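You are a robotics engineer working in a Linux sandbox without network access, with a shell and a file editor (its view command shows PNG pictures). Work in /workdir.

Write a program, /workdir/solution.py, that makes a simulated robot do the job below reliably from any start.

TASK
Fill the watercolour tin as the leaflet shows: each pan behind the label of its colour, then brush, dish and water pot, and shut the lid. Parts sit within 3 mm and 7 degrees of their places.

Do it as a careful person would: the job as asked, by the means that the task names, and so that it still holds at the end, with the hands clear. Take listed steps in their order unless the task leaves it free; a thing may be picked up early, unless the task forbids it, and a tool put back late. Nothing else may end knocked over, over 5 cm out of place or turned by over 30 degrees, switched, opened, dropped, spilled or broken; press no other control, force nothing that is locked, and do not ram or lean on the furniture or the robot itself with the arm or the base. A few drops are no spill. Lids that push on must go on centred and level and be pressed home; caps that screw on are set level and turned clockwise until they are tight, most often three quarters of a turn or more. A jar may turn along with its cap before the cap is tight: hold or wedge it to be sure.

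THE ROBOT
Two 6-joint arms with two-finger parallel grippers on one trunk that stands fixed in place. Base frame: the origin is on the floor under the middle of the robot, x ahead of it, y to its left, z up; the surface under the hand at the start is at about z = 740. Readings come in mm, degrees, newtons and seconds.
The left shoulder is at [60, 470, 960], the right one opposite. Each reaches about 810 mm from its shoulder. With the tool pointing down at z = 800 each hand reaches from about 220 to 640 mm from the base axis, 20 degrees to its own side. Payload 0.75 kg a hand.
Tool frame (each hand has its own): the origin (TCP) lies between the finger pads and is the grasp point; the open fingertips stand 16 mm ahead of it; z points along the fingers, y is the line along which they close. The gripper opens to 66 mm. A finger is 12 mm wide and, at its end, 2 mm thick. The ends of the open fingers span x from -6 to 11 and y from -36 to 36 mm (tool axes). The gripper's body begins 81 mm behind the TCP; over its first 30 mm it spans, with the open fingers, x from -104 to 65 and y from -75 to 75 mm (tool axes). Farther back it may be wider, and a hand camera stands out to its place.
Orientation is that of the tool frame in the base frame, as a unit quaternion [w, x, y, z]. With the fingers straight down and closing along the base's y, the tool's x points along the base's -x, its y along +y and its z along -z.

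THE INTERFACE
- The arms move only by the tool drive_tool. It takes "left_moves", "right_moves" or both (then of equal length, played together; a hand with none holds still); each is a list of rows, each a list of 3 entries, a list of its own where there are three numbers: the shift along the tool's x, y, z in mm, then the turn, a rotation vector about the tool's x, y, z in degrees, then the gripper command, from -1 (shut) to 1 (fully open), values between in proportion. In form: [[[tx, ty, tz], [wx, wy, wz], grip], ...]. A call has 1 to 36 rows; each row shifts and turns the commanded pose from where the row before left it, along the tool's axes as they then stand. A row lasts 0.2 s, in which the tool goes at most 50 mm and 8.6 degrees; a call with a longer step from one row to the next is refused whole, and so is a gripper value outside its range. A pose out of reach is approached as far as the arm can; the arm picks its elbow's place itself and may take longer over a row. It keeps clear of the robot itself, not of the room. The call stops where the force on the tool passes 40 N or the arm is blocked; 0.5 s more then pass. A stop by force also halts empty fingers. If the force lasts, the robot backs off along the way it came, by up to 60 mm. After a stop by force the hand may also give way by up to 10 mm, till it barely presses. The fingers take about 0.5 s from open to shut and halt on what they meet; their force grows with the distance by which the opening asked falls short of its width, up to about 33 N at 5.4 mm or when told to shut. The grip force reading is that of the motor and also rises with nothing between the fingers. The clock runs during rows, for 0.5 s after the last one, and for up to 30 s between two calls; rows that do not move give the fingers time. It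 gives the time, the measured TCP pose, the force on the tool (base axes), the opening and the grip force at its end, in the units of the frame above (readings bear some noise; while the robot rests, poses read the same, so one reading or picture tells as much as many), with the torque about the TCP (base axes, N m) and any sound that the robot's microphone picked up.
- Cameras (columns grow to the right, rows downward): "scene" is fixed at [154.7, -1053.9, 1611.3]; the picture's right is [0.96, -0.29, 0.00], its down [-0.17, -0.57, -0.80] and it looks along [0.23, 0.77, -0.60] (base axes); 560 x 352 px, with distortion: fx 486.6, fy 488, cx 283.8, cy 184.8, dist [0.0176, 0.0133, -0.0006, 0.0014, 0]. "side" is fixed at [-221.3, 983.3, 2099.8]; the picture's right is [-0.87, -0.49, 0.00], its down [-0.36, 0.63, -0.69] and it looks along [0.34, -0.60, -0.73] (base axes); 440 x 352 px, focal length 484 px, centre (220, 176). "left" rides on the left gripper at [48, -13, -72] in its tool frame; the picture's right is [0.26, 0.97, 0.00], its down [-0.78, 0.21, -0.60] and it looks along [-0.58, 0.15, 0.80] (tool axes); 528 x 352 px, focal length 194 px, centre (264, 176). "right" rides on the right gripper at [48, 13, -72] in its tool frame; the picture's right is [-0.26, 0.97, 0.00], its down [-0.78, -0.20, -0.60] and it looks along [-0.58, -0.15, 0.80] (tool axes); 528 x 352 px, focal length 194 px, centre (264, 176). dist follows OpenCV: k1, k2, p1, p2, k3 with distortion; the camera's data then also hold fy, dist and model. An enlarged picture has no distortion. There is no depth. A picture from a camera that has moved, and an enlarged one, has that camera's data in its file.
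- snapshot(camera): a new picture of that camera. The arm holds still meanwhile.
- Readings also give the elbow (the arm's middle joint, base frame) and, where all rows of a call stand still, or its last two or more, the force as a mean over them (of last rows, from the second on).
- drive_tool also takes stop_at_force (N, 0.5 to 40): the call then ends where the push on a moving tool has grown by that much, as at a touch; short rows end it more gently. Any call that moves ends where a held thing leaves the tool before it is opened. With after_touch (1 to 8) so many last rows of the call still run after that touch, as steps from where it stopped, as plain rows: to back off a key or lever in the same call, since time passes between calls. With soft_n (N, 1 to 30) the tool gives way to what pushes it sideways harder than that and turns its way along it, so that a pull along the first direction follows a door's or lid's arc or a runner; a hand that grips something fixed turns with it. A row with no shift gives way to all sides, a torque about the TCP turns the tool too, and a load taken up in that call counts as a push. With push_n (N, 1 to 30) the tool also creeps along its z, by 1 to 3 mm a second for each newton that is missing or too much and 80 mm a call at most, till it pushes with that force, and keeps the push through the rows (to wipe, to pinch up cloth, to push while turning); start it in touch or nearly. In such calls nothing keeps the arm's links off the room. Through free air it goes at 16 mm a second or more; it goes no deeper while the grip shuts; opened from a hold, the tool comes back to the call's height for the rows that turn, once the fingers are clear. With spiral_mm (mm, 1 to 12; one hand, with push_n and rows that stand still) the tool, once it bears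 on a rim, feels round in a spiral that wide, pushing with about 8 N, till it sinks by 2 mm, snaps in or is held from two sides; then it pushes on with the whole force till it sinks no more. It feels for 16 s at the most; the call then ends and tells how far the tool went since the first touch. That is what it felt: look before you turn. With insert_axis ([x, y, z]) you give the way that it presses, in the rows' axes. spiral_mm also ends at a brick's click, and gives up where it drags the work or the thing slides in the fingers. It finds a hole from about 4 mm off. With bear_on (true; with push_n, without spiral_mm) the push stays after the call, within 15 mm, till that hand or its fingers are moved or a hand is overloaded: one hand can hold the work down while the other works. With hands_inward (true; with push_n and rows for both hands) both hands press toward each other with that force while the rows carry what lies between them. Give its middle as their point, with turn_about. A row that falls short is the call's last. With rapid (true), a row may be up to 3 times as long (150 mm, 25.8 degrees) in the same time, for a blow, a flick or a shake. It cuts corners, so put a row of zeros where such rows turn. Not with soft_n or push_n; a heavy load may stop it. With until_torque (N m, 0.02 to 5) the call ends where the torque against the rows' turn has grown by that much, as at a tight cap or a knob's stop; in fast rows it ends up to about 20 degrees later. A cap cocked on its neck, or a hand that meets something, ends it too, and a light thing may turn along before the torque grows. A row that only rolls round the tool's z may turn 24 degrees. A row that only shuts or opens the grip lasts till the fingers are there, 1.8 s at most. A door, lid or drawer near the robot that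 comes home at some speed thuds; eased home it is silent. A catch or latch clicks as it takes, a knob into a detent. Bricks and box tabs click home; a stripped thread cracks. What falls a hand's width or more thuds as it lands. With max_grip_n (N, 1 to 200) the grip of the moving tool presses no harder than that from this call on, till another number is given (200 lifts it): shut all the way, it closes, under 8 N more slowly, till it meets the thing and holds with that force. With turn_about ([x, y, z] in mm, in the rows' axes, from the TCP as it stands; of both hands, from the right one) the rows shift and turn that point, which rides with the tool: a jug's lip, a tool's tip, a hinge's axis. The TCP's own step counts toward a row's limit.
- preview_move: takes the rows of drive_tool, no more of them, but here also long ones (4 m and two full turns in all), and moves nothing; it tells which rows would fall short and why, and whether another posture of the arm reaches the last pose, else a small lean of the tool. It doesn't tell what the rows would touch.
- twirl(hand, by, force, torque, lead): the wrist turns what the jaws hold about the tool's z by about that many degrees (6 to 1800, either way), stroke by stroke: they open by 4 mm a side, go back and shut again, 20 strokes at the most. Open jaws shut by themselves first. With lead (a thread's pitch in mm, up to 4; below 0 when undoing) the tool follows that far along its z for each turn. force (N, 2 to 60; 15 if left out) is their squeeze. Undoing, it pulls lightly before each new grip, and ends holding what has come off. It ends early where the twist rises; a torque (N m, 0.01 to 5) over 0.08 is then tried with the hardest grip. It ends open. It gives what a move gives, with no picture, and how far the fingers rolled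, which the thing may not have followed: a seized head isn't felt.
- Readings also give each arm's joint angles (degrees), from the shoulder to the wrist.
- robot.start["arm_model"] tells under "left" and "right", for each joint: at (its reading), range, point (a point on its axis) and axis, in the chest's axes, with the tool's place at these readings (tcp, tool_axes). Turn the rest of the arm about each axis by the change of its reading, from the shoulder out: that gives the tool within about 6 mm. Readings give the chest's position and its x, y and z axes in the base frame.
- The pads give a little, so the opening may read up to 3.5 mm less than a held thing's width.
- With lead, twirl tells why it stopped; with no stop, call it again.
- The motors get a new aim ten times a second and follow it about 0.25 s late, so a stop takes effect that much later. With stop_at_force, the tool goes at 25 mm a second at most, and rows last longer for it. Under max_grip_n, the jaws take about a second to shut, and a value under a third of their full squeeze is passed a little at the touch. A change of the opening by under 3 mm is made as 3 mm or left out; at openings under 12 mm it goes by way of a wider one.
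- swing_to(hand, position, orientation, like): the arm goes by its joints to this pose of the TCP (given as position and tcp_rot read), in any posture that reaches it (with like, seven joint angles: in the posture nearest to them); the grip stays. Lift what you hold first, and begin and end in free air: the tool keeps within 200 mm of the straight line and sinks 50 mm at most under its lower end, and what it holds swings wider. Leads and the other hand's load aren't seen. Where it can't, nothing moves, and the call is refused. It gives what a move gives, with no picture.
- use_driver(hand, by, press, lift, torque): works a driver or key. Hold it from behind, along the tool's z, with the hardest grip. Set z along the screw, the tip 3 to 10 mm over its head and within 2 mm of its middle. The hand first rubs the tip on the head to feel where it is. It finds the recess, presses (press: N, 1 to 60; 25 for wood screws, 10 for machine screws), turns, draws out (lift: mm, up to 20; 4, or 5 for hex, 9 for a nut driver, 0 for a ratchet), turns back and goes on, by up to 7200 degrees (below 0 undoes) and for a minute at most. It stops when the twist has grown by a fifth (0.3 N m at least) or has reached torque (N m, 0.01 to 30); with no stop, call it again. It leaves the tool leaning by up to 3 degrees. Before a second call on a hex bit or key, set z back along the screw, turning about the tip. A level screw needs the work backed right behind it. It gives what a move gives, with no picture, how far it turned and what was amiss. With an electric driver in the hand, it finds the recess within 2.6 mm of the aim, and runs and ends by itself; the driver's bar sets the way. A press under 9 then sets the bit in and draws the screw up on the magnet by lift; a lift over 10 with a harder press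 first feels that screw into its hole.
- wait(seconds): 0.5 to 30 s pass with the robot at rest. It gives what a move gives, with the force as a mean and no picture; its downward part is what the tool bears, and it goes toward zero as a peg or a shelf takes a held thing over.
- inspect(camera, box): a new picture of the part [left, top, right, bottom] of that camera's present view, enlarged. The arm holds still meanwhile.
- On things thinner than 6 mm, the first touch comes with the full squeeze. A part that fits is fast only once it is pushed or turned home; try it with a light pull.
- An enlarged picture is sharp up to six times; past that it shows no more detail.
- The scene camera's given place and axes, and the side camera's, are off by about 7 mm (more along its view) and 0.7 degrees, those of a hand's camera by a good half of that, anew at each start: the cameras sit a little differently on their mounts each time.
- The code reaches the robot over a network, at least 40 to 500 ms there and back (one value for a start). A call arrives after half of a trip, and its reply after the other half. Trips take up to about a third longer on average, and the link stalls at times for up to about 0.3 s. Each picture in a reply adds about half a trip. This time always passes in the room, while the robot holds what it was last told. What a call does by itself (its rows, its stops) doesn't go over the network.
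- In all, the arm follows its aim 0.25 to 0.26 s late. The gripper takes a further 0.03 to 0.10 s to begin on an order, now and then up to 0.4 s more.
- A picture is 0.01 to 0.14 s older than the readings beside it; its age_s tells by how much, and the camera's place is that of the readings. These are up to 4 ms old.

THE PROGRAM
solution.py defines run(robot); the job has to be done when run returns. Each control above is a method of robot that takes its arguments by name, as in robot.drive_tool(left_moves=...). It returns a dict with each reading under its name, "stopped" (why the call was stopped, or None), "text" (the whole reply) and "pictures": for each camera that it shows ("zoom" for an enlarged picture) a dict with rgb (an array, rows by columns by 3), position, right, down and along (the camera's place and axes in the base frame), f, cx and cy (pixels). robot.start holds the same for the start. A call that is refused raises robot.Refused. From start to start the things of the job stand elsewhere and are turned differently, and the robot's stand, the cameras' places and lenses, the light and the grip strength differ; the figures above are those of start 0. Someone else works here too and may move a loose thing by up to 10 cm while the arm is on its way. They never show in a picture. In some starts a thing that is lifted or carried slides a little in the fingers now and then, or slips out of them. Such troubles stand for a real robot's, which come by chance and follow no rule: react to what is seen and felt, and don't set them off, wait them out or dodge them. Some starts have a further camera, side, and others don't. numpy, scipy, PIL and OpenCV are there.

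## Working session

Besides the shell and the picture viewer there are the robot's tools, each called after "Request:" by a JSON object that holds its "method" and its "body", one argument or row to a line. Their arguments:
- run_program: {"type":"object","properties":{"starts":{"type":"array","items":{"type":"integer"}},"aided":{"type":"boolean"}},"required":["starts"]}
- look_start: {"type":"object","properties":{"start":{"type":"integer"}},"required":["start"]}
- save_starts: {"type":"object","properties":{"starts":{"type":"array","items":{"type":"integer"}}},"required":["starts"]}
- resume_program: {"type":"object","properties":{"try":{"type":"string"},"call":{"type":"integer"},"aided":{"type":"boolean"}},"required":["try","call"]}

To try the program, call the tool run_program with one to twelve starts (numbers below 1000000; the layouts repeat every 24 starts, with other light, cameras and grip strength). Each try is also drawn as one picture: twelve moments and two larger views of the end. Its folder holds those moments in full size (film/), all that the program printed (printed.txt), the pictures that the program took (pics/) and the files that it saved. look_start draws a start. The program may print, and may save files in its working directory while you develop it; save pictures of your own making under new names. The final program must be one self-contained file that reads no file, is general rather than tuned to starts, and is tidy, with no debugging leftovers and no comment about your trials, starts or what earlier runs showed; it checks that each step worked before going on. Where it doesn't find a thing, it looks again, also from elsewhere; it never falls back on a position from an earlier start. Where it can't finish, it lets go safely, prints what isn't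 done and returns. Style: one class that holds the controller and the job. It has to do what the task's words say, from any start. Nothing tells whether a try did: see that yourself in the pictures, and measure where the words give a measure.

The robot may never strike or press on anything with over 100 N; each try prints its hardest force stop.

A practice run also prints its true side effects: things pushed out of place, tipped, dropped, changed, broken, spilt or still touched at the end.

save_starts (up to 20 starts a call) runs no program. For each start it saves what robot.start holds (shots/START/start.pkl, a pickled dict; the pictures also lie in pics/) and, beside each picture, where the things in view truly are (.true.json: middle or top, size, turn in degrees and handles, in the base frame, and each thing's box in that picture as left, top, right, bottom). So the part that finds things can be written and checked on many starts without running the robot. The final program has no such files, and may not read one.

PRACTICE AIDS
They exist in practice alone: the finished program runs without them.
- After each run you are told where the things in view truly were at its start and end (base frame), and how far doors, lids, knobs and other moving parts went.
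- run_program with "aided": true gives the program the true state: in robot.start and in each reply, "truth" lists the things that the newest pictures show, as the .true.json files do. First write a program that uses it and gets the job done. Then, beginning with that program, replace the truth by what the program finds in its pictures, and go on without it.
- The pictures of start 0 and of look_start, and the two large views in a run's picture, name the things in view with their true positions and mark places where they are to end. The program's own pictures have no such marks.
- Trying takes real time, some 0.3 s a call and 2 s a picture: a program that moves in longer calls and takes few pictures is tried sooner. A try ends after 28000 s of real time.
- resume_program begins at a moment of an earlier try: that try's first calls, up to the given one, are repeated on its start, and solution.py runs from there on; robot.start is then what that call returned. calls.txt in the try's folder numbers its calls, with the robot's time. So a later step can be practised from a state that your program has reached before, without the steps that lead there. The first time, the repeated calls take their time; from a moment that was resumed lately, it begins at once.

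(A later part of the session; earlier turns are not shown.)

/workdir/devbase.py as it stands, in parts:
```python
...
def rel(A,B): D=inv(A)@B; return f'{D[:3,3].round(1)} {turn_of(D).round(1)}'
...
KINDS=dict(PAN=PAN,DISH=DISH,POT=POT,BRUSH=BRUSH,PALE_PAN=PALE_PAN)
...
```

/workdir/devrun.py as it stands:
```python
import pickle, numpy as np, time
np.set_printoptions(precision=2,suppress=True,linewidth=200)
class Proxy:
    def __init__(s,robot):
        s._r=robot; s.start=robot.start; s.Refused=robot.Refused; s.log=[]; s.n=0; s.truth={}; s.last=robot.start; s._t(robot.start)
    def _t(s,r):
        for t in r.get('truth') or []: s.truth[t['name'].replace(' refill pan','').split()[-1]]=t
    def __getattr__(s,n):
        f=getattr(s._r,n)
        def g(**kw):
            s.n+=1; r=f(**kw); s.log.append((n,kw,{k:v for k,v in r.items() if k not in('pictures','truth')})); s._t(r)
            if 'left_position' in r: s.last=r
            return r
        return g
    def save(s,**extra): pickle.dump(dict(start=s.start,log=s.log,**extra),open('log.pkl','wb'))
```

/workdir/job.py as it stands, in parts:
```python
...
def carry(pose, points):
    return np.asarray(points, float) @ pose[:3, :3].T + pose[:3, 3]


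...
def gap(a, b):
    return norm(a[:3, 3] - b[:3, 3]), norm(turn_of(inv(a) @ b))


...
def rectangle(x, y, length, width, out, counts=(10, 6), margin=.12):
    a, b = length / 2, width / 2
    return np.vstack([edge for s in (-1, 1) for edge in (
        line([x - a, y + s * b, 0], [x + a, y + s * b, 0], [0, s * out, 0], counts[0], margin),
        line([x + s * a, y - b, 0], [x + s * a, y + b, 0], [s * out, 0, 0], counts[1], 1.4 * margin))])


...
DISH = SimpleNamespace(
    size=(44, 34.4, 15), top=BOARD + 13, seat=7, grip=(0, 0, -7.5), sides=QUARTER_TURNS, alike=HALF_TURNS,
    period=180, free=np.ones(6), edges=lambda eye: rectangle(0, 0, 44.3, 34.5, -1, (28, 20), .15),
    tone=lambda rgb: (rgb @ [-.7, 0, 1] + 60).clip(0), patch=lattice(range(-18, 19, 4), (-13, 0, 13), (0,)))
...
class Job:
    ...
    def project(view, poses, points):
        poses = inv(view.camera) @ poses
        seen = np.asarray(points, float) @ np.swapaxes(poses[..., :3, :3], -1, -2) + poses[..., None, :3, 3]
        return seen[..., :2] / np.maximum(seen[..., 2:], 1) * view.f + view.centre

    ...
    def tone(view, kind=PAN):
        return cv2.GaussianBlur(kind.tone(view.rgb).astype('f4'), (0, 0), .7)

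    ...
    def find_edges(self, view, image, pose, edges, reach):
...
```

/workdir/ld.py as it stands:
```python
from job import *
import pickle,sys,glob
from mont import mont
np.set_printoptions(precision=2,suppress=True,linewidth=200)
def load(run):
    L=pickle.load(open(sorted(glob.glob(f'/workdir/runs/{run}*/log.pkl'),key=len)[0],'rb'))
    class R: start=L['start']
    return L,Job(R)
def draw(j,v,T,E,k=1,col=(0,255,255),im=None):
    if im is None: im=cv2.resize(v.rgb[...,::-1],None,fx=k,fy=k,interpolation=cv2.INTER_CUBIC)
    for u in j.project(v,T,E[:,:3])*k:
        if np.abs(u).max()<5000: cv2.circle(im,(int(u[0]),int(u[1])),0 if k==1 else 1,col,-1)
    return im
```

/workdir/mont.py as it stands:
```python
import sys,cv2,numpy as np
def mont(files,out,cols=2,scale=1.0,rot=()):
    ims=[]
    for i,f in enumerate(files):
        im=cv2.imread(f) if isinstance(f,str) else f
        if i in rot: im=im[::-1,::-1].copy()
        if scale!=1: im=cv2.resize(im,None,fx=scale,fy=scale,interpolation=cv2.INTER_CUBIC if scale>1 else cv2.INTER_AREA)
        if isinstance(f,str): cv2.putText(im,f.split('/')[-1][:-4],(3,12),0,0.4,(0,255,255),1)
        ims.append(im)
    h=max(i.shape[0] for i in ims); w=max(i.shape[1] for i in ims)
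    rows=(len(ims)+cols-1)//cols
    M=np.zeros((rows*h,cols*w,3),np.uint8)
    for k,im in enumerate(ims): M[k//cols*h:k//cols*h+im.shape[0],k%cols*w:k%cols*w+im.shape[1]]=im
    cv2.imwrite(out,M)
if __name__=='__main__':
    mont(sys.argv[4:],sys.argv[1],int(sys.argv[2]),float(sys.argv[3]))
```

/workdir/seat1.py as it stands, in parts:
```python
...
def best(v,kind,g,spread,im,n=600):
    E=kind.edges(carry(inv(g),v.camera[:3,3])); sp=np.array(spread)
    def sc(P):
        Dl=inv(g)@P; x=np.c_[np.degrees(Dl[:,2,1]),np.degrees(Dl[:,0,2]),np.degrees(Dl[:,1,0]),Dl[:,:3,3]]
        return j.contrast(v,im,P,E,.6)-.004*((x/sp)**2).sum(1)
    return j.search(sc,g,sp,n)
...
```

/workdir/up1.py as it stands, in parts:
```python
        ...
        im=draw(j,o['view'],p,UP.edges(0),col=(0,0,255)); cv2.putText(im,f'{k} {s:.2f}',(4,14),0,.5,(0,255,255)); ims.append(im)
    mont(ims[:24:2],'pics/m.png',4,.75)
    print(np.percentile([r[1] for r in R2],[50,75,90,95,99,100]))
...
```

```bash
cd /workdir; cat > hold2.py <<'E'
from ld import *
from devbase import rel, KINDS
import os
out=[]
for d in sorted(glob.glob('runs/05[3-9]*/log.pkl')+glob.glob('runs/06*/log.pkl')):
    run=d.split('/')[1]; L=pickle.load(open(d,'rb'))
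    for i,v in enumerate(L['views']):
        c=[c for c in v.calls if c[0]=='part' and c[4] is not None]
        if not c: continue
        hs=[0,.1,.15,.15]; best=(.5,None)
        for h,x in zip(hs,c):
            if x[5][1]-h>best[0]: best=(x[5][1]-h,x[5][0])
        out.append(dict(run=run,i=i,kind=c[0][1],name=v.tag.split()[0],guess=c[0][2],chosen=best[1],res=[x[5] for x in c],
            view=SimpleNamespace(**{k:getattr(v,k) for k in ('rgb','f','centre','hand','camera','opening','white')})))
pickle.dump(out,open('/tmp/holds.pkl','wb'))
print(len(out))
for k in KINDS:
    o=[x for x in out if x['kind']==k]
    if not o: continue
    ch=[x for x in o if x['chosen'] is not None and (gap(x['guess'],x['chosen'])[0]>1.5 or gap(x['guess'],x['chosen'])[1]>3)]
    print(k,len(o),'none',sum(x['chosen'] is None for x in o),'changed',len(ch))
    for x in ch: print('  ',x['run'],x['i'],x['name'],rel(x['guess'],x['chosen']),[round(r[1],2) for r in x['res']])
E
python3 hold2.py; ls -la /tmp/holds.pkl
```

```text
3153
PAN 2382 none 41 changed 56
   053_start192 29 teal [ 0.3 -0.1 -1.7] [ 0.  -1.2 -0. ] [0.0, 0.0, 0.7, 0.52]
   053_start192 37 green [ 0.1 -0.1 -3.4] [ 0.   0.4 -0.1] [0.0, 0.5, 0.86, 0.89]
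   053_start192 57 brown [ 0.  -0.1 -3.4] [ 0.   2.2 -0. ] [0.0, 0.0, 0.77, 0.5]
   053_start192 64 white [ 0.  -0.1 -2.9] [ 0.  -0.3  0. ] [0.0, 0.0, 0.86, 0.88]
   053_start193 20 blue [ 1.2 -0.2  5.5] [0.1 3.  0.1] [0.35, 0.36, 0.66, 0.63]
   053_start193 23 blue [ 0.4 -0.1  1.8] [ 0.1 -1.1  0. ] [0.59, 0.59, 0.75, 0.66]
   053_start193 49 teal [ 2. -0. -0.] [ 0. -0. -0.] [0.6, 0.73, 0.74, 0.52]
   053_start194 53 brown [ 0.3 -0.1 -2.9] [ 0.   0.3 -0. ] [0.34, 0.51, 0.79, 0.79]
   053_start195 46 brown [ 0.2 -0.1 -1.9] [ 0.   1.1 -0. ] [0.0, 0.0, 0.69, 0.7]
   053_start196 111 red [ 0.3 -0.1 -2.9] [ 0.  -0.4  0. ] [0.0, 0.0, 0.87, 0.87]
   053_start201 23 blue [ 0.8 -0.1  0.7] [ 0.  -4.2 -0.1] [0.52, 0.51, 0.72, 0.64]
   053_start203 21 blue [-1.2 -0.1 -2.4] [0.1 3.3 0.1] [0.54, 0.54, 0.81, 0.8]
   053_start203 38 teal [ 0.2  0.1 -4.8] [-0. -0. -0.] [0.0, 0.35, 0.68, 0.68]
   053_start203 44 green [-1.1  0.1 -2.8] [ 0.  -2.1  0.1] [0.0, 0.0, 0.78, 0.58]
   054_start196 35 teal [ 0.3 -0.1 -0.4] [ 0.1 -3.6  0.1] [0.52, 0.53, 0.69, 0.55]
   054_start196 108 orange [ 0.1  0.  -2.6] [1. 0. 0.] [0.0, 0.34, 0.79, 0.74]
   054_start207 21 blue [ 0.1  0.  -2.4] [0.  2.1 0. ] [0.0, 0.47, 0.8, 0.83]
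   054_start207 29 teal [-0.   0.1 -3.6] [-0.  -0.2  0. ] [0.0, 0.38, 0.76, 0.77]
   054_start208 65 white [ 0.2  0.  -4.5] [ 0.   0.9 -0. ] [0.0, 0.0, 0.78, 0.79]
   054_start210 21 blue [ 0.3 -0.  -3. ] [ 0.  -0.3  0. ] [0.0, 0.0, 0.63, 0.67]
   054_start216 118 purple [0.7 0.2 0. ] [-0.1 -4.2 -0. ] [0.49, 0.49, 0.68, 0.68]
   054_start216 119 purple [-1.9  0.2  0.1] [-0.1  0.5 -0.1] [0.58, 0.69, 0.79, 0.79]
   054_start218 37 green [ 1.5 -0.1 -4.2] [ 0.   3.9 -0.1] [0.0, 0.0, 0.84, 0.8]
   055_start220 32 blue [ 1.6 -0.2 -0.2] [0.1 3.6 0. ] [0.66, 0.66, 0.87, 0.77]
   056_start223 53 brown [-0.2 -0.1 -2.4] [ 0.1 -1.2 -0. ] [0.0, 0.63, 0.97]
   056_start223 109 pink [ 0.1 -0.6 -0.4] [-4.2  0.   0. ] [0.55, 0.53, 0.7, 0.76]
   056_start224 93 orange [ 1.6 -0.1  0.1] [ 0.   4.5 -0. ] [0.68, 0.7, 0.88, 0.7]
   056_start226 114 pink [ 1.1 -0.1  1.2] [ 0.  -0.3 -0.1] [0.57, 0.59, 0.96]
   056_start228 43 green [ 0.7  0.1 -1.4] [-0.  -2.5 -0. ] [0.51, 0.53, 0.66, 0.66]
   056_start229 48 green [ 1.9 -0.1  0.1] [ 0.   4.  -0.1] [0.72, 0.8, 0.89, 0.84]
   056_start229 73 white [-0.   0.1 -1.6] [-0.   0.3 -0. ] [0.0, 0.34, 0.67, 0.67]
   056_start229 87 yellow [ 0.2 -0.1 -5.3] [ 0.   1.3 -0. ] [0.0, 0.0, 0.7, 0.7]
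   056_start231 95 purple [-0.4 -0.3 -0.8] [0.1 3.1 0. ] [0.6, 0.64, 0.85, 0.84]
   056_start232 29 teal [ 0.8  0.  -6.5] [ 0.   0.6 -0. ] [0.0, 0.37, 0.65, 0.65]
   058_start234 31 teal [ 0.3 -0.1 -2. ] [ 0.   1.5 -0. ] [0.0, 0.48, 0.66, 0.62]
   058_start234 45 green [ 2.1 -0.   0. ] [ 0. -0. -0.] [0.61, 0.71, 0.66, 0.63]
   058_start234 83 orange [-0.5 -0.  -3.4] [0.  2.5 0. ] [0.0, 0.33, 0.52, 0.66]
   058_start234 101 pink [ 0.5 -0.1 -2.8] [ 0. -4. -0.] [0.0, 0.52, 0.78, 0.58]
   058_start246 51 brown [ 0.1 -0.1 -2.4] [ 0.   1.7 -0. ] [0.0, 0.43, 0.64, 0.66]
   058_start246 57 brown [-0.1 -0.1 -3.8] [0.1 0.2 0. ] [0.0, 0.0, 0.99]
   058_start246 81 yellow [ 0.  -0.1 -3.5] [0.1 0.3 0. ] [0.0, 0.0, 0.76, 0.78]
   058_start247 116 purple [ 0.2  0.2 -0.5] [-0.1 -4.4 -0. ] [0.6, 0.65, 0.84, 0.73]
   058_start247 117 purple [-0.4  0.1  0.2] [-0.   4.1  0.1] [0.68, 0.79, 0.92, 0.51]
   058_start250 81 white [-0.  -0.  -3.9] [ 0.  -0.2 -0. ] [0.45, 0.0, 0.88, 0.88]
   058_start252 72 yellow [ 0.2 -0.1 -3. ] [ 0.1  0.5 -0.1] [0.0, 0.42, 0.93, 0.73]
   058_start252 89 red [-0.2  0.1 -2.5] [-0.1 -0.8  0. ] [0.0, 0.0, 0.83, 0.82]
   058_start252 105 purple [ 0.  -0.1 -1.8] [0.  0.1 0.1] [0.36, 0.55, 0.9, 0.86]
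   058_start253 60 brown [ 0.4 -0.  -2.7] [ 0.  -1.3  0. ] [0.0, 0.52, 0.72, 0.71]
   060_start20 103 red [ 0.1 -0.1 -2.4] [ 0.   0.7 -0. ] [0.0, 0.41, 0.82, 0.73]
   060_start20 131 purple [-0.4 -0.1 -3. ] [ 0.  -1.6  0. ] [0.0, 0.0, 0.93, 0.93]
   060_start21 66 green [ 0.1  0.2 -0.2] [-0.1 -3.6  0. ] [0.55, 0.56, 0.77, 0.73]
   063_start20 22 blue [-0.2 -0.2  0.7] [ 0.1  4.3 -0. ] [0.62, 0.63, 0.93, 0.79]
   063_start21 25 blue [ 0.2 -0.1 -0.5] [ 0.  -3.2  0. ] [0.67, 0.69, 0.63, 0.82]
   063_start44 22 blue [-0.4 -0.2  1.5] [0.1 0.3 0.1] [0.33, 0.55, 0.93, 0.7]
   063_start46 33 teal [ 7.6 -0.1 -1.6] [ 0.  -5.1 -0. ] [0.51, 0.53, 0.66, 0.64]
   063_start68 52 brown [-1.7  0.3 -0.1] [-0.1 -3.5 -0. ] [0.68, 0.68, 0.87, 0.82]
DISH 296 none 9 changed 20
   053_start192 139 dish [ 0. -0. -4.] [ 0.  -0.5 -0. ] [0.0, 0.0, 0.9, 0.9]
   053_start197 145 dish [ 0.  -1.8  0.1] [2.4 0.1 0. ] [0.64, 0.59, 0.79, 0.67]
   053_start199 146 dish [-0.1 -2.6  0.4] [ 2.3  0.  -0. ] [0.0, 0.69, 0.83, 0.55]
   054_start196 161 dish [-0.1  0.6 -4. ] [ 1. -0. -0.] [0.0, 0.0, 0.74, 0.74]
   054_start196 163 dish [-0.  -0.5 -0.3] [-3.7 -0.  -0. ] [0.57, 0.58, 0.81, 0.83]
   054_start208 154 dish [-0.  -1.2 -5. ] [ 2.7 -0.2 -0.1] [0.0, 0.0, 0.8, 0.5]
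   056_start222 147 dish [-0.3 -0.1 -9. ] [-0.1 -4.8 -0. ] [0.0, 0.0, 0.88, 0.9]
   056_start223 150 dish [-0.1 -2.6  0.4] [2.4 0.1 0. ] [0.0, 0.82, 0.88, 0.89]
   056_start224 141 dish [-0.  -0.4 -0.2] [-3.2  0.   0. ] [0.58, 0.58, 0.82, 0.59]
   056_start229 163 dish [-0.1  0.2 -1.9] [-1.6 -0.   0. ] [0.0, 0.49, 0.88, 0.86]
   056_start232 153 dish [-0.  -0.1 -2. ] [3. 0. 0.] [0.0, 0.0, 0.77, 0.77]
   058_start245 152 dish [-0.  -0.3 -1.8] [ 1. -0.  0.] [0.0, 0.0, 0.83, 0.84]
   058_start247 144 dish [-0.  -2.4  0.2] [ 2.6 -0.  -0. ] [0.5, 0.0, 0.8, 0.55]
   058_start252 126 dish [-2.9 -0.1 -1.8] [  0.  -12.4  -0. ] [0.59, 0.62, 0.74, 0.75]
   058_start253 167 dish [ 0.   0.1 -3.5] [ 0.7 -0.1 -0.1] [0.0, 0.42, 0.7, 0.79]
   063_start20 139 dish [-0.   6.2 -3.7] [-10.4   0.    0.1] [0.0, 0.0, 0.72, 0.47]
   063_start45 139 dish [-0.   5.4 -1.9] [-19.5   0.1   0.1] [0.48, 0.47, 0.68, 0.0]
   063_start45 145 dish [-0.   1.2 -0.7] [-3.3  0.1  0.1] [0.52, 0.6, 0.8, 0.79]
   063_start46 150 dish [-0.   5.  -0.7] [-16.3   0.    0.1] [0.0, 0.55, 0.72, 0.72]
   063_start69 141 dish [ 0.   4.3 -2.3] [-18.4  -0.    0. ] [0.59, 0.58, 0.78, 0.72]
POT 186 none 0 changed 0
BRUSH 276 none 1 changed 32
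   053_start192 125 brush [ 0.2  0.  -1.8] [-0.  1. -0.] [0.71, 0.71, 0.91, 0.92]
   053_start197 130 brush [-1.9  0.1  2. ] [ 0.   1.4 -0.1] [0.0, 0.0, 0.96]
   053_start199 133 brush [-0.4 -0.   1.8] [ 0.  -0.7  0.1] [0.73, 0.73, 0.92, 0.9]
   053_start199 135 brush [ 0.4  0.  -1.7] [-0.   0.3 -0. ] [0.7, 0.7, 0.97]
   054_start196 148 brush [-0.1  0.1  2.2] [-0.   0.2  0.1] [0.55, 0.57, 0.96]
   054_start204 112 brush [0.3 0.1 1.7] [-0.   0.8  0.1] [0.55, 0.55, 0.91, 0.94]
   054_start205 178 brush [-0.4  0.1  1.4] [0.  1.6 0.1] [0.0, 0.56, 0.85, 0.83]
   054_start207 113 brush [-0.   0.6 -1.6] [-0.  -1.2 -0.3] [0.68, 0.68, 0.83, 0.58]
   054_start208 133 brush [0.5 0.  1.8] [-0.   0.6  0. ] [0.73, 0.7, 0.94, 0.94]
   054_start216 138 brush [0.3 0.1 2.1] [-0.  -0.7 -0. ] [0.61, 0.6, 0.93, 0.94]
   054_start216 140 brush [-0.2 -0.  -2.1] [-0.   0.5 -0.1] [0.59, 0.59, 0.97]
   056_start222 131 brush [-0.1  0.   2. ] [ 0.  -0.3  0.1] [0.63, 0.63, 0.83, 0.35]
   056_start222 133 brush [ 0.2 -0.1 -3.7] [ 0.  -0.  -0.1] [0.52, 0.52, 0.85, 0.87]
   056_start226 137 brush [-0.4  0.   1.5] [ 0.  -0.2  0. ] [0.0, 0.0, 0.66, 0.67]
   056_start226 139 brush [ 0.5 -0.  -1.4] [-0.  -0.6  0. ] [0.0, 0.0, 0.9, 0.91]
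   056_start229 150 brush [-0.1  0.   1.9] [-0.  0.  0.] [0.0, 0.52, 0.86, 0.86]
   056_start230 130 brush [0.2 0.1 1.6] [-0.   1.3  0.1] [0.59, 0.69, 0.95]
   056_start231 109 brush [-0.3  0.1  1.8] [-0.   0.6  0. ] [0.6, 0.84, 0.99]
   058_start233 119 brush [0.  0.1 1.7] [-0.   3.4 -0. ] [0.53, 0.52, 0.61, 0.74]
   058_start234 123 brush [ 0.7  0.  -1.5] [-0.   0.8 -0. ] [0.45, 0.8, 0.99]
   058_start245 132 brush [-1.   0.1  2.5] [0.  0.4 0.1] [0.0, 0.0, 0.94, 0.94]
   058_start246 143 brush [-0.3  0.   2.3] [-0.  -0.9  0. ] [0.6, 0.6, 0.76, 0.42]
   058_start247 130 brush [-2.4  0.1  1.9] [ 0.  -0.3  0. ] [0.54, 0.0, 1.0]
   058_start252 112 brush [-0.6  0.1  1.7] [0.  0.4 0. ] [0.0, 0.58, 0.82, 0.82]
   058_start256 133 brush [-1.7  0.1  1.7] [-0.   0.6  0. ] [0.7, 0.71, 1.0]
   063_start270 128 brush [0.9 0.  1.6] [0.  1.8 0.1] [0.6, 0.65, 0.75, 0.71]
   063_start274 118 brush [-0.3  0.   1.5] [-0.   0.3  0.2] [0.71, 0.75, 0.94, 0.94]
   063_start274 127 brush [-0.4  0.   1.8] [ 0.   0.4 -0. ] [0.72, 0.73, 0.99]
   063_start44 129 brush [0.1 0.1 1.8] [-0.  1.  0.] [0.77, 0.78, 0.94, 0.91]
   063_start45 132 brush [0.1 0.  2.5] [-0.  0.  0.] [0.51, 0.51, 0.71, 0.0]
   063_start45 134 brush [ 0.1  0.  -2.1] [-0.  -0.  -0.1] [0.6, 0.58, 0.99]
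   063_start70 115 brush [ 1.3 -0.   0.9] [0.  1.3 0. ] [0.45, 0.83, 0.95]
-rw-r--r-- 1 agent agent 1761531055 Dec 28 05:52 /tmp/holds.pkl
```

```bash
cd /workdir; for r in 20 45 46 69; do echo == $r; awk '/INSTALL dish/{f=1} /INSTALL pot/{f=0} f' runs/063_start$r/trace.txt | cut -c1-190 | grep -v 'ease take'; done | head -150
```

```text
== 20
[478 v136 718s] INSTALL dish
[478 v136 718s]  plan 0 25.7 ('right', 15, 90) 56.00000000000001 0.1s
[480 v137 722s]   part see_loose 96 1.0 0.4 [-2.4 -0.8  0.9] [ 0.1  0.  -0.5] z762.9
[482 v138 725s]   part see_loose 96 1.0 0.4 [0.2 0.2 0. ] [0.1 0.  0.1] z762.9
[484 v138 728s]   lower -0.3 last 0 
[487 v139 731s]   part see_hold 4 0.04 0.04 [-0.  0. -0.] [0. 0. 0.] z791.3
[487 v139 731s]   part see_hold 29 0.3 0.23 [-0.   3.5 -0.9] [-0.  0.  0.] z790.4
[487 v139 731s]   part see_hold 69 0.72 0.33 [-0.   6.2 -3.7] [-10.4   0.    0.1] z787.6
[487 v139 731s]   part see_hold 45 0.47 0.32 [-0.   6.1 -5.2] [-4.5  0.   0.1] z786.1
[489 v140 735s]   part see_hold 63 0.66 0.16 [-0.  0.  0.] [-0.  0.  0.] z798.1
[489 v140 735s]   part see_hold 63 0.66 0.16 [-0.   0.2  0. ] [-0.1 -0.   0. ] z798.1
[489 v140 735s]   part see_hold 54 0.56 0.2 [0.  7.4 5.2] [-13.4   0.    0. ] z803.3
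[489 v140 735s]   part see_hold 42 0.44 0.24 [-0.   5.5 -2.1] [-3.4  0.   0.1] z795.9
[490 v141 735s]   tin see_both OK 270 0.92 0.34 [-1.  -0.5 -0.1] [ 0.1 -0.  -0. ] z750.1 tilt0.1
[492 v141 739s]   ease set_down z749.0 [3.  2.5 6.1] [-1.3, 0.0, 6.3] 
[495 v141 744s]   LETGO calls 3 rose 37.8 at [  47.7 -165.7    1.3] tilt 5
[496 v142 744s]   part see_loose 96 1.0 0.37 [-0.1 -3.  -0.8] [ 0.   0.  -0.3] z754.2
[496 v142 744s] INSTALL dish
[496 v142 744s]  plan 0 25.7 ('right', 15, 90) 56.00000000000001 0.1s
[498 v143 746s]   part see_loose 94 0.98 0.33 [-0.5 -0.  -0.3] [ 0.1  0.  -0.1] z753.9
[500 v144 749s]   part see_loose 96 1.0 0.31 [ 0.4 -0.2  0.1] [0.1 0.  0.1] z753.9
[502 v144 753s]   lower 0.3 last 0 
[505 v145 756s]   part see_hold 80 0.83 0.19 [-0.  -0.1  0.2] [0. 0. 0.] z782.7
[507 v146 758s]   part see_hold 53 0.55 0.13 [-0.  -0.1  0.1] [0. 0. 0.] z801.4
[507 v146 758s]   part see_hold 39 0.41 0.14 [-0.   5.8 -1.6] [-0.  0.  0.] z799.7
[507 v146 758s]   part see_hold 61 0.64 0.22 [-0.   1.   5.7] [-17.   0.   0.] z807.0
[507 v146 758s]   part see_hold 46 0.48 0.22 [-0.   8.3 -0.7] [-7.  0.  0.] z800.6
[508 v147 758s]   tin see_both OK 350 0.93 0.35 [0.5 0.  0. ] [-0.1 -0.  -0. ] z750.2 tilt0.1
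[510 v147 763s]   ease insert z770.0 [-0.2 -0.8 -1.5] [-8.9, -7.9, -1.2] 
[511 v148 763s]   part see_hold 56 0.58 0.13 [-0.  0. -0.] [-0.  0.  0.] z774.6
[511 v148 763s]   part see_hold 56 0.58 0.12 [-0.  0.  0.] [-0.  0.  0.] z774.6
[511 v148 763s]   part see_hold 59 0.61 0.13 [-0.  -0.2  0. ] [-1.3  0.   0.1] z774.6
[511 v148 763s]   part see_hold 62 0.65 0.18 [-0.1  0.5 -0.1] [2.3 0.  0. ] z774.5
[512 v149 763s]   tin see_both OK 103 0.93 0.25 [ 0.2 -0.8 -0.2] [-0.   0.3 -0.1] z749.8 tilt0.2
[520 v149 771s]   lower 2.2 last -3.5 (-0.4 1.4 0.0|-3) (-0.9 -1.1 -2.9|-1) (-0.6 -1.2 0.1|3) (0.2 0.3 1.0|3) (1.0 0.0 0.1|3) (0.7 -0.1 2.1|5) (1.3 0.6 4.6|7)
[523 v149 775s]   LETGO calls 3 rose 33.6 at [-0.1  1.6  2.5] tilt 15
[524 v150 775s]   tin see_slot OK 130 0.92 0.35 [0.3 0.6 0.2] [-0.  -0.4 -0. ] z750.2 tilt0.2
[524 v150 775s]   seat dish 96 1.0 margin 0.099 [0.2 0.7 0.7] [ 0.3 -0.1  0.1]
[524 v150 775s]  HOME dish [0.2 0.7 0.7] [ 0.3 -0.1  0.1] TRUE [543.0, -83.0, 751.0] tilt 0 off [0.5 0.8] dyaw 0.0 tin [479.0, -61.0] -70.0
== 45
[458 v136 706s] INSTALL dish
[458 v136 706s]  plan 0 80.2 ('right', 35, 90) 56.00000000000001 0.3s
[458 v136 706s]  plan 95 80.2 ('right', 35, 90) 56.00000000000001 0.3s
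[461 v137 715s]   part see_loose 68 0.71 0.4 [-9.6  0.8  4.4] [-0.   0.  -2.3] z766.4
[463 v138 718s]   part see_loose 68 0.71 0.38 [-0.   0.  -0.2] [-0.  0.  0.] z766.2
[468 v138 727s]   lower 0.7 last 0 (0.5 -0.3 -1.1|2) (0.3 0.3 0.9|-1) (0.0 0.0 0.7|2)
[471 v139 730s]   part see_hold 46 0.48 0.19 [-0.  0. -0.] [-0.  0.  0.] z798.8
[471 v139 730s]   part see_hold 45 0.47 0.2 [ 0.   7.7 -5.4] [-0.  0.  0.] z793.3
[471 v139 730s]   part see_hold 65 0.68 0.28 [-0.   5.4 -1.9] [-19.5   0.1   0.1] z796.8
[471 v139 730s]   part see_hold 35 0.36 0.32 [-0.   5.5 -4.5] [-8.7  0.1  0. ] z794.3
[473 v140 732s]   part see_hold 48 0.5 0.16 [-0.  0. -0.] [-0.  0.  0.] z801.4
[473 v140 732s]   part see_hold 56 0.58 0.16 [-0.   0.2 -0. ] [-0.1  0.   0. ] z801.3
[473 v140 732s]   part see_hold 62 0.65 0.16 [-0.   0.3  0.1] [-0.8 -0.  -0. ] z801.4
[473 v140 732s]   part see_hold 58 0.6 0.17 [-0.1  1.3  1.3] [ 0.2 -0.  -0. ] z802.6
[474 v141 732s]   tin see_both OK 221 0.75 0.24 [-1.9  7.3 -0. ] [-0.1  0.  -0.4] z750.7 tilt0.1
[476 v141 738s]   ease set_down z748.7 [1.6 1.2 5.7] [-0.7, -0.5, 6.0] 
[479 v141 742s]   LETGO calls 3 rose 40.1 at [  79.6 -174.6    0.6] tilt 16
[480 v142 742s]   part see_loose 96 1.0 0.32 [ 0.1 -3.   0.1] [0.  0.  0.1] z755.1
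[480 v142 742s] INSTALL dish
[480 v142 742s]  plan 0 99.6 ('right', 40, 90) 56.00000000000001 0.4s
[480 v142 742s]  plan 45 99.6 ('right', 40, 90) 56.00000000000001 0.4s
[482 v143 745s]   part see_loose 68 0.71 0.27 [ 1.7 -4.2  2.4] [-0.  0. -1.] z757.4
[484 v144 748s]   part see_loose 65 0.68 0.22 [ 0.1 -0.9  0.1] [ 0.1 -0.  -0. ] z757.5
[486 v144 752s]   lower -0.5 last 0 
[489 v145 755s]   part see_hold 50 0.52 0.15 [ 0.   0.  -0.1] [-0. -0.  0.] z790.2
[489 v145 755s]   part see_hold 58 0.6 0.14 [ 0.   0.2 -0.2] [-0. -0.  0.] z790.1
[489 v145 755s]   part see_hold 77 0.8 0.2 [-0.   1.2 -0.7] [-3.3  0.1  0.1] z789.6
[489 v145 755s]   part see_hold 76 0.79 0.24 [-0.   1.2 -0.7] [-3.3  0.1  0.1] z789.6
[491 v146 758s]   part see_hold 58 0.6 0.14 [-0. -0.  0.] [-0.  0.  0.] z803.7
[491 v146 758s]   part see_hold 58 0.6 0.14 [-0. -0.  0.] [-0. -0.  0.] z803.7
[491 v146 758s]   part see_hold 30 0.31 0.15 [ 0.1  5.2 -6. ] [-8.9  0.   0. ] z797.6
[491 v146 758s]   part see_hold 29 0.3 0.21 [ 0.1  5.1 -6.1] [-8.8  0.   0. ] z797.6
[492 v147 758s]   tin see_both OK 291 0.87 0.29 [ 1.7 -0.3  0.2] [ 0.1  0.  -1.2] z750.7 tilt0.2
[494 v147 763s]   ease insert z773.0 [0.1 0.2 1.1] [-0.1, -0.2, -1.4] 
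[495 v148 763s]   part see_hold 72 0.75 0.15 [-0.  0.  0.] [-0.1  0.   0. ] z778.0
[495 v148 763s]   part see_hold 72 0.75 0.14 [-0.  0.  0.] [-0.1  0.   0. ] z778.0
[495 v148 763s]   part see_hold 76 0.79 0.15 [-0.  -0.3 -0. ] [-0.7  0.   0. ] z778.0
[495 v148 763s]   part see_hold 76 0.79 0.2 [-0.  -0.3 -0. ] [-0.7  0.   0. ] z778.0
[496 v149 763s]   tin see_both OK 93 0.83 0.18 [ 0.7 -3.7 -0.5] [ 0.1  0.1 -0. ] z750.1 tilt0.2
[497 v149 766s]   ease insert z772.6 [-0.6 -0.8 -3.8] [-1.2, -1.5, -1.2] 
[498 v150 766s]   part see_hold 74 0.77 0.16 [-0.  0.  0.] [-0.1  0.   0. ] z772.7
[498 v150 766s]   part see_hold 74 0.77 0.15 [-0. -0.  0.] [-0.1  0.   0. ] z772.7
[498 v150 766s]   part see_hold 76 0.79 0.16 [-0.  -0.3 -0. ] [-0.6  0.   0. ] z772.6
[498 v150 766s]   part see_hold 76 0.79 0.22 [-0.  -0.3 -0. ] [-0.5  0.   0. ] z772.6
[499 v151 766s]   tin see_both OK 97 0.82 0.25 [0.4 0.  0.2] [0.  0.  0.2] z750.2 tilt0.3
[506 v151 774s]   lower 1.0 last -3.5 (-0.7 -1.9 -3.3|2) (-1.3 -0.3 -0.6|3) (0.2 -0.9 0.6|3) (1.1 0.2 0.2|1) (1.5 0.5 2.2|4) (1.9 0.5 4.7|6)
[509 v151 778s]   LETGO calls 3 rose 40.6 at [-0.2  1.8  1.3] tilt 37
[510 v152 778s]   tin see_slot FAIL 51 0.76 0.22  z750.6 tilt0.4
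[512 v153 782s]   tin survey_tin OK 457 0.8 0.22 [-0.6 -2.3 -0.6] [ 0.  -0.1  1.3] z749.7 tilt0.3
[512 v153 782s] SURVEY right [505.4  -7.6 749.7] -86.1 lid 135 TRUE [501.0, -3.0, 747.0] -86.0 135.0
[514 v154 786s]   tin see_slot OK 216 0.89 0.37 [-0.5  0.1  0.4] [-0.3  0.  -0.1] z750.1 tilt0.1
[514 v154 786s]   seat dish 96 1.0 margin 0.054 [-0.6  0.9  0.4] [-0.   0.1  0. ]
[514 v154 786s]  HOME dish [-0.6  0.9  0.4] [-0.   0.1  0. ] TRUE [556.0, -41.0, 751.0] tilt 0 off [-0.4  0.4] dyaw 0.0 tin [501.0, -3.0] -86.0
== 46
[496 v147 704s] INSTALL dish
[496 v147 704s]  plan 0 59.9 ('right', 30, 90) 56.00000000000001 0.2s
[496 v147 704s]  plan 32 59.9 ('right', 30, 90) 56.00000000000001 0.2s
[499 v148 713s]   part see_loose 96 1.0 0.39 [-1.8 -1.3  0.7] [ 0.1  0.  -1.5] z762.7
[501 v149 716s]   part see_loose 96 1.0 0.39 [0.1 0.6 0. ] [-0.1  0.   0.1] z762.8
[503 v149 719s]   lower -0.2 last 0 
[506 v150 722s]   part see_hold 13 0.14 0.32 [-0.  0.  0.] [-0.  0.  0.] z789.0
[506 v150 722s]   part see_hold 53 0.55 0.32 [-0.  -0.9  0.6] [-0.1  0.   0. ] z789.5
[506 v150 722s]   part see_hold 69 0.72 0.33 [-0.   5.  -0.7] [-16.3   0.    0.1] z788.3
[506 v150 722s]   part see_hold 69 0.72 0.31 [-0.   5.  -0.7] [-16.4   0.    0.1] z788.3
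[508 v151 725s]   part see_hold 35 0.36 0.23 [-0.  0. -0.] [-0. -0.  0.] z803.1
[508 v151 725s]   part see_hold 41 0.43 0.23 [-0.   0.4 -0.1] [-0. -0.  0.] z803.0
[508 v151 725s]   part see_hold 57 0.59 0.25 [-0.   0.1 -0.3] [-1.4 -0.   0. ] z802.8
[508 v151 725s]   part see_hold 57 0.59 0.24 [-0.   0.1 -0.3] [-1.4 -0.   0. ] z802.8
[509 v152 725s]   tin see_both OK 244 0.93 0.37 [-1.1 -0.1 -0.1] [-0.1  0.3 -0.1] z750.3 tilt0.1
[511 v152 730s]   ease set_down z747.2 [1.2 1.7 5.7] [-1.8, -4.6, 2.3] 
[514 v152 735s]   LETGO calls 3 rose 35.7 at [ -12.4 -168.4    0.8] tilt 14
[515 v153 735s]   part see_loose 96 1.0 0.33 [-0.5 -2.9 -0.6] [ 0.1  0.  -0.1] z754.4
[515 v153 735s] INSTALL dish
[515 v153 735s]  plan 0 59.6 ('right', 30, 90) 56.00000000000001 1.2s
[515 v153 735s]  plan 32 59.6 ('right', 30, 90) 56.00000000000001 0.2s
[517 v154 737s]   part see_loose 96 1.0 0.3 [-0.4 -0.4 -0. ] [ 0.  0. -0.] z754.4
[519 v155 740s]   part see_loose 96 1.0 0.3 [0.3 0.3 0. ] [-0.1 -0.  -0.1] z754.4
[521 v155 744s]   lower 0.6 last 0 
[524 v156 747s]   part see_hold 50 0.52 0.27 [-0.  -0.1  0.1] [0. 0. 0.] z782.2
[524 v156 747s]   part see_hold 62 0.65 0.26 [-0.  -0.4  0.3] [-0.1  0.   0. ] z782.4
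[524 v156 747s]   part see_hold 76 0.79 0.28 [-0.   0.1  0.5] [-0.8  0.1  0.1] z782.6
[524 v156 747s]   part see_hold 77 0.8 0.24 [-0.   0.1  0.5] [-0.8  0.1  0.1] z782.6
[526 v157 750s]   part see_hold 71 0.74 0.23 [ 0. -0.  0.] [ 0. -0. -0.] z801.6
[526 v157 750s]   part see_hold 71 0.74 0.23 [ 0.  -0.1  0. ] [ 0. -0. -0.] z801.6
[526 v157 750s]   part see_hold 73 0.76 0.24 [-0.  -0.2 -0.1] [ 0.  -0.1 -0. ] z801.5
[526 v157 750s]   part see_hold 59 0.61 0.21 [ 0.  -3.4  0. ] [-0.2 -0.   0. ] z801.6
[527 v158 750s]   tin see_both OK 300 0.96 0.37 [-0.3 -0.4 -0.2] [ 0.1  0.1 -0. ] z750.0 tilt0.0
[529 v158 755s]   ease insert z771.0 [0.6 0.4 0.4] [5.2, 6.0, -0.8] 
[530 v159 755s]   part see_hold 62 0.65 0.14 [ 0.  0. -0.] [-0.  0.  0.] z776.4
[530 v159 755s]   part see_hold 62 0.65 0.14 [ 0.  0. -0.] [-0.  0.  0.] z776.4
[530 v159 755s]   part see_hold 74 0.77 0.15 [ 0.  -2.3 -0.3] [ 3. -0. -0.] z776.2
[530 v159 755s]   part see_hold 73 0.76 0.19 [ 0.  -2.3 -0.3] [ 3. -0. -0.] z776.2
[531 v160 755s]   tin see_both OK 85 0.91 0.22 [-0.4  0.6  0.4] [ 0.1 -0.  -0.4] z750.4 tilt0.1
[540 v160 762s]   lower 1.1 last -3.5 (0.5 -0.3 -0.4|2) (-0.5 -1.3 -1.4|2) (-0.0 -0.8 -0.6|2) (-0.5 -0.5 -0.8|2) (-0.5 -0.4 -1.1|3) (0.4 -0.1 1.6|4) (0.4 0.0 3.9|8) (0.9 1.2 6.5|8)
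[543 v160 767s]   LETGO calls 3 rose 33.5 at [-1.2  1.1  1.3] tilt 30
[544 v161 767s]   tin see_slot OK 59 0.88 0.27 [ 0.2 -0.  -0.2] [-0.1 -0.1  0.4] z750.3 tilt0.1
[544 v161 767s]   seat dish 96 1.0 margin 0.122 [-0.3  1.   0.7] [ 0.2 -0.1 -0.1]
[544 v161 767s]  HOME dish [-0.3  1.   0.7] [ 0.2 -0.1 -0.1] TRUE [501.0, -4.0, 751.0] tilt 0 off [-0.3  1.4] dyaw 0.0 tin [445.0, 34.0] -86.0
== 69
[480 v138 956s] INSTALL dish
[480 v138 956s]  plan 0 59.9 ('right', 30, 90) 56.00000000000001 0.4s
[480 v138 956s]  plan 44 59.9 ('right', 30, 90) 56.00000000000001 0.5s
[483 v139 967s]   part see_loose 96 1.0 0.4 [-4.8  3.4  3.4] [-0.1 -0.  -1.9] z765.4
[485 v140 971s]   part see_loose 68 0.71 0.4 [-0.2 -0.  -0.6] [-0.1 -0.   0.1] z764.8
[487 v140 976s]   lower 0.2 last 0 
[490 v141 979s]   part see_hold 57 0.59 0.29 [ 0.   0.  -0.1] [-0.1 -0.  -0. ] z796.8
[490 v141 979s]   part see_hold 56 0.58 0.29 [ 0.   0.2 -0.1] [0. 0. 0.] z796.7
[490 v141 979s]   part see_hold 75 0.78 0.34 [ 0.   4.3 -2.3] [-18.4  -0.    0. ] z794.5
[490 v141 979s]   part see_hold 69 0.72 0.33 [-0.   5.5 -1.5] [-17.3   0.    0. ] z795.4
```

```bash
cd /workdir; cat > t8.py <<'E'
from ld import *
ims=[]
for run,idx in (('063_start20',(138,139,140)),('063_start45',(138,139,140)),('063_start46',(149,150,151)),('063_start69',(140,141,142))):
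    L,j=load(run)
    for i in idx:
        v=L['views'][i]; im=v.rgb[...,::-1].copy()
        for k,(p,e) in enumerate(v.fits):
            if len(e) and k in (0,2): draw(j,v,p,e,im=im,col=[(0,255,255),(0,0,255),(255,0,255),(255,255,0)][k%4])
        cv2.putText(im,f'{run} {i} {v.tag}',(4,14),0,.5,(0,255,255)); ims.append(im)
mont(ims,'pics/m.png',3,1)
E
python3 t8.py
```

```text
(no output)
```

View /workdir/pics/m.png

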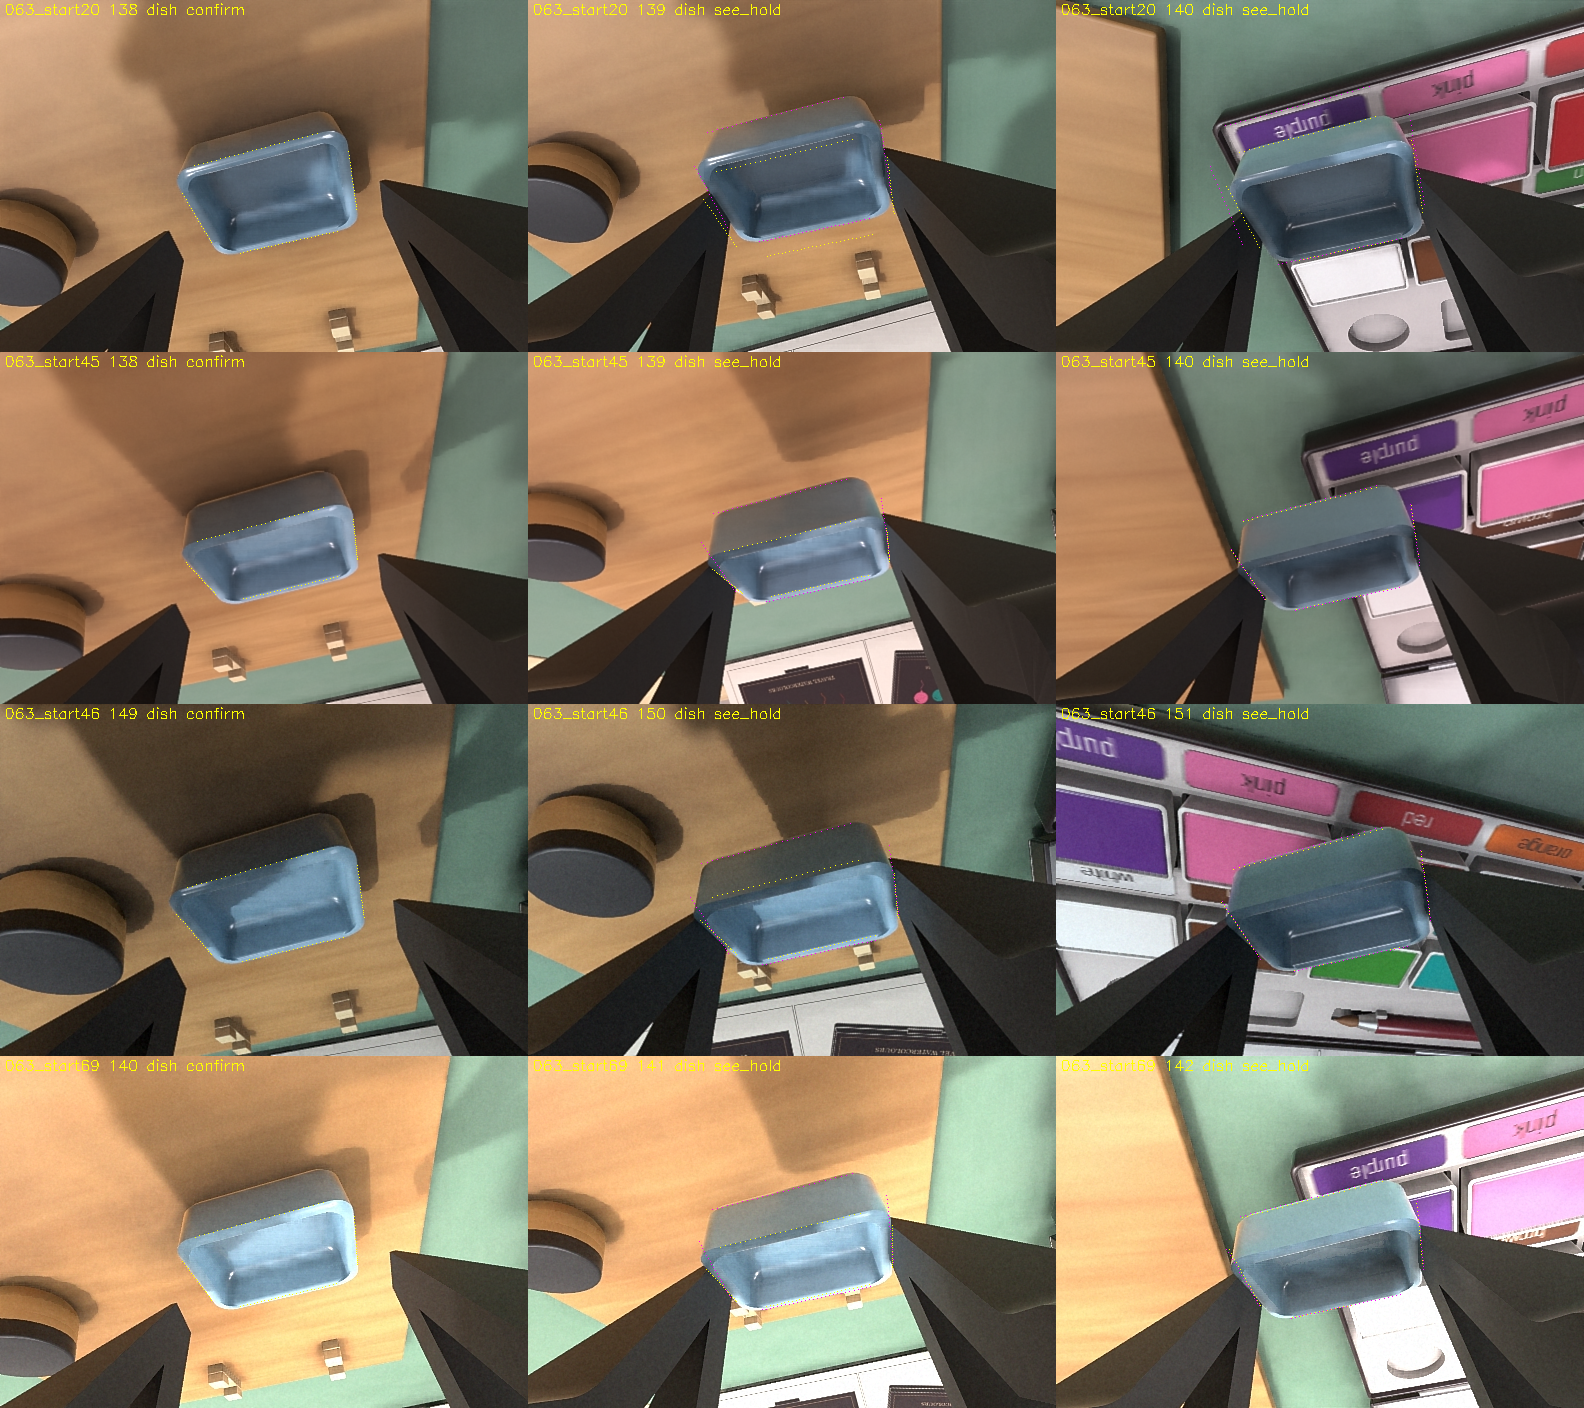

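```bash
cd /workdir; cat > dish1.py <<'E'
from ld import *
from devbase import rel, KINDS
out=[]
for d in sorted(glob.glob('runs/05[1-9]*/log.pkl')+glob.glob('runs/06*/log.pkl')):
    run=d.split('/')[1]; L=pickle.load(open(d,'rb'))
    for i,v in enumerate(L['views']):
        c=[c for c in v.calls if c[0]=='part' and c[1]=='DISH']
        if c: out.append(dict(run=run,i=i,calls=c,tag=v.tag,truth=v.truth.get('dish'),view=SimpleNamespace(**{k:getattr(v,k) for k in ('rgb','f','centre','hand','camera','opening','white')})))
pickle.dump(out,open('/tmp/dish.pkl','wb')); print(len(out))
E
python3 dish1.py; cat > dish2.py <<'E'
from ld import *
L,j=load('063_start46'); D=pickle.load(open('/tmp/dish.pkl','rb'))
rows=[]
for x in D:
    c=x['calls'][0]
    if c[4] is not None or c[5][1]<.97: continue
    v=x['view']; pose=c[5][0]; eye=carry(inv(pose),v.camera[:3,3]); image=j.tone(v,DISH)
    E=rectangle(0,0,44.3,34.5,-1,(28,20),.15); sl=((eye-E[:,:3])*-E[:,6:]).sum(1)/eye[2]
    E[:,2]=-14
    for s in np.unique(sl.round(4)):
        if s<.08: continue
        e=E[np.abs(sl-s)<1e-3]; at,n,f=j.find_edges(v,image,pose,e,6)
        if f.mean()<.8: continue
        p=j.project(v,pose,e[:,:3]); q=j.project(v,pose,e[:,:3]+e[:,6:]); 
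        d=np.median((((at-p)*n).sum(1)/((q-p)*n).sum(1))[f]); rows.append((s,d,f.mean()))
rows=np.array(rows); print(len(rows))
for a in np.arange(0,1.3,.1):
    m=(rows[:,0]>a)&(rows[:,0]<=a+.1)
    if m.sum(): print(round(a,1),m.sum(),np.percentile(rows[m,1],[10,50,90]).round(2))
E
python3 dish2.py
```

```text
655
21
0.1 4 [0.36 1.53 1.73]
0.2 16 [1.75 1.77 1.88]
0.6 1 [0.17 0.17 0.17]
```

```bash
cd /workdir; cat > dish2.py <<'E'
from ld import *
L,j=load('063_start46'); D=pickle.load(open('/tmp/dish.pkl','rb'))
rows=[]; ims=[]
for x in D:
    c=x['calls'][0]
    if c[4] is not None or c[5][1]<.97: continue
    v=x['view']; pose=c[5][0]; eye=carry(inv(pose),v.camera[:3,3]); image=j.tone(v,DISH)
    E=rectangle(0,0,44.3,34.5,-1,(28,20),.15); sl=((eye-E[:,:3])*-E[:,6:]).sum(1)/eye[2]
    E[:,2]=-15
    rows.append(sl.max())
    if sl.max()>.3 and len(ims)<200:
        im=v.rgb[...,::-1].copy(); draw(j,v,pose,E[sl>0],im=im); g=cv2.cvtColor((image*1.5).clip(0,255).astype('u1'),cv2.COLOR_GRAY2BGR)
        cv2.putText(im,f'{sl.max():.2f}',(140,84),0,.5,(0,255,255)); ims.append((sl.max(),np.hstack([im[70:290,130:400],g[70:290,130:400]])))
print(np.histogram(rows,np.arange(-.3,1.4,.1)))
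ims.sort(key=lambda a:a[0]); ims=[ims[int(k)][1] for k in np.linspace(0,len(ims)-1,12)]
mont(ims,'pics/m.png',3,1)
E
python3 dish2.py
```

```text
(array([ 0,  0,  0,  1, 92, 93, 17, 16, 16, 17, 18,  8,  9,  7,  3,  2]), array([-0.3, -0.2, -0.1,  0. ,  0.1,  0.2,  0.3,  0.4,  0.5,  0.6,  0.7,  0.8,  0.9,  1. ,  1.1,  1.2,  1.3]))
```

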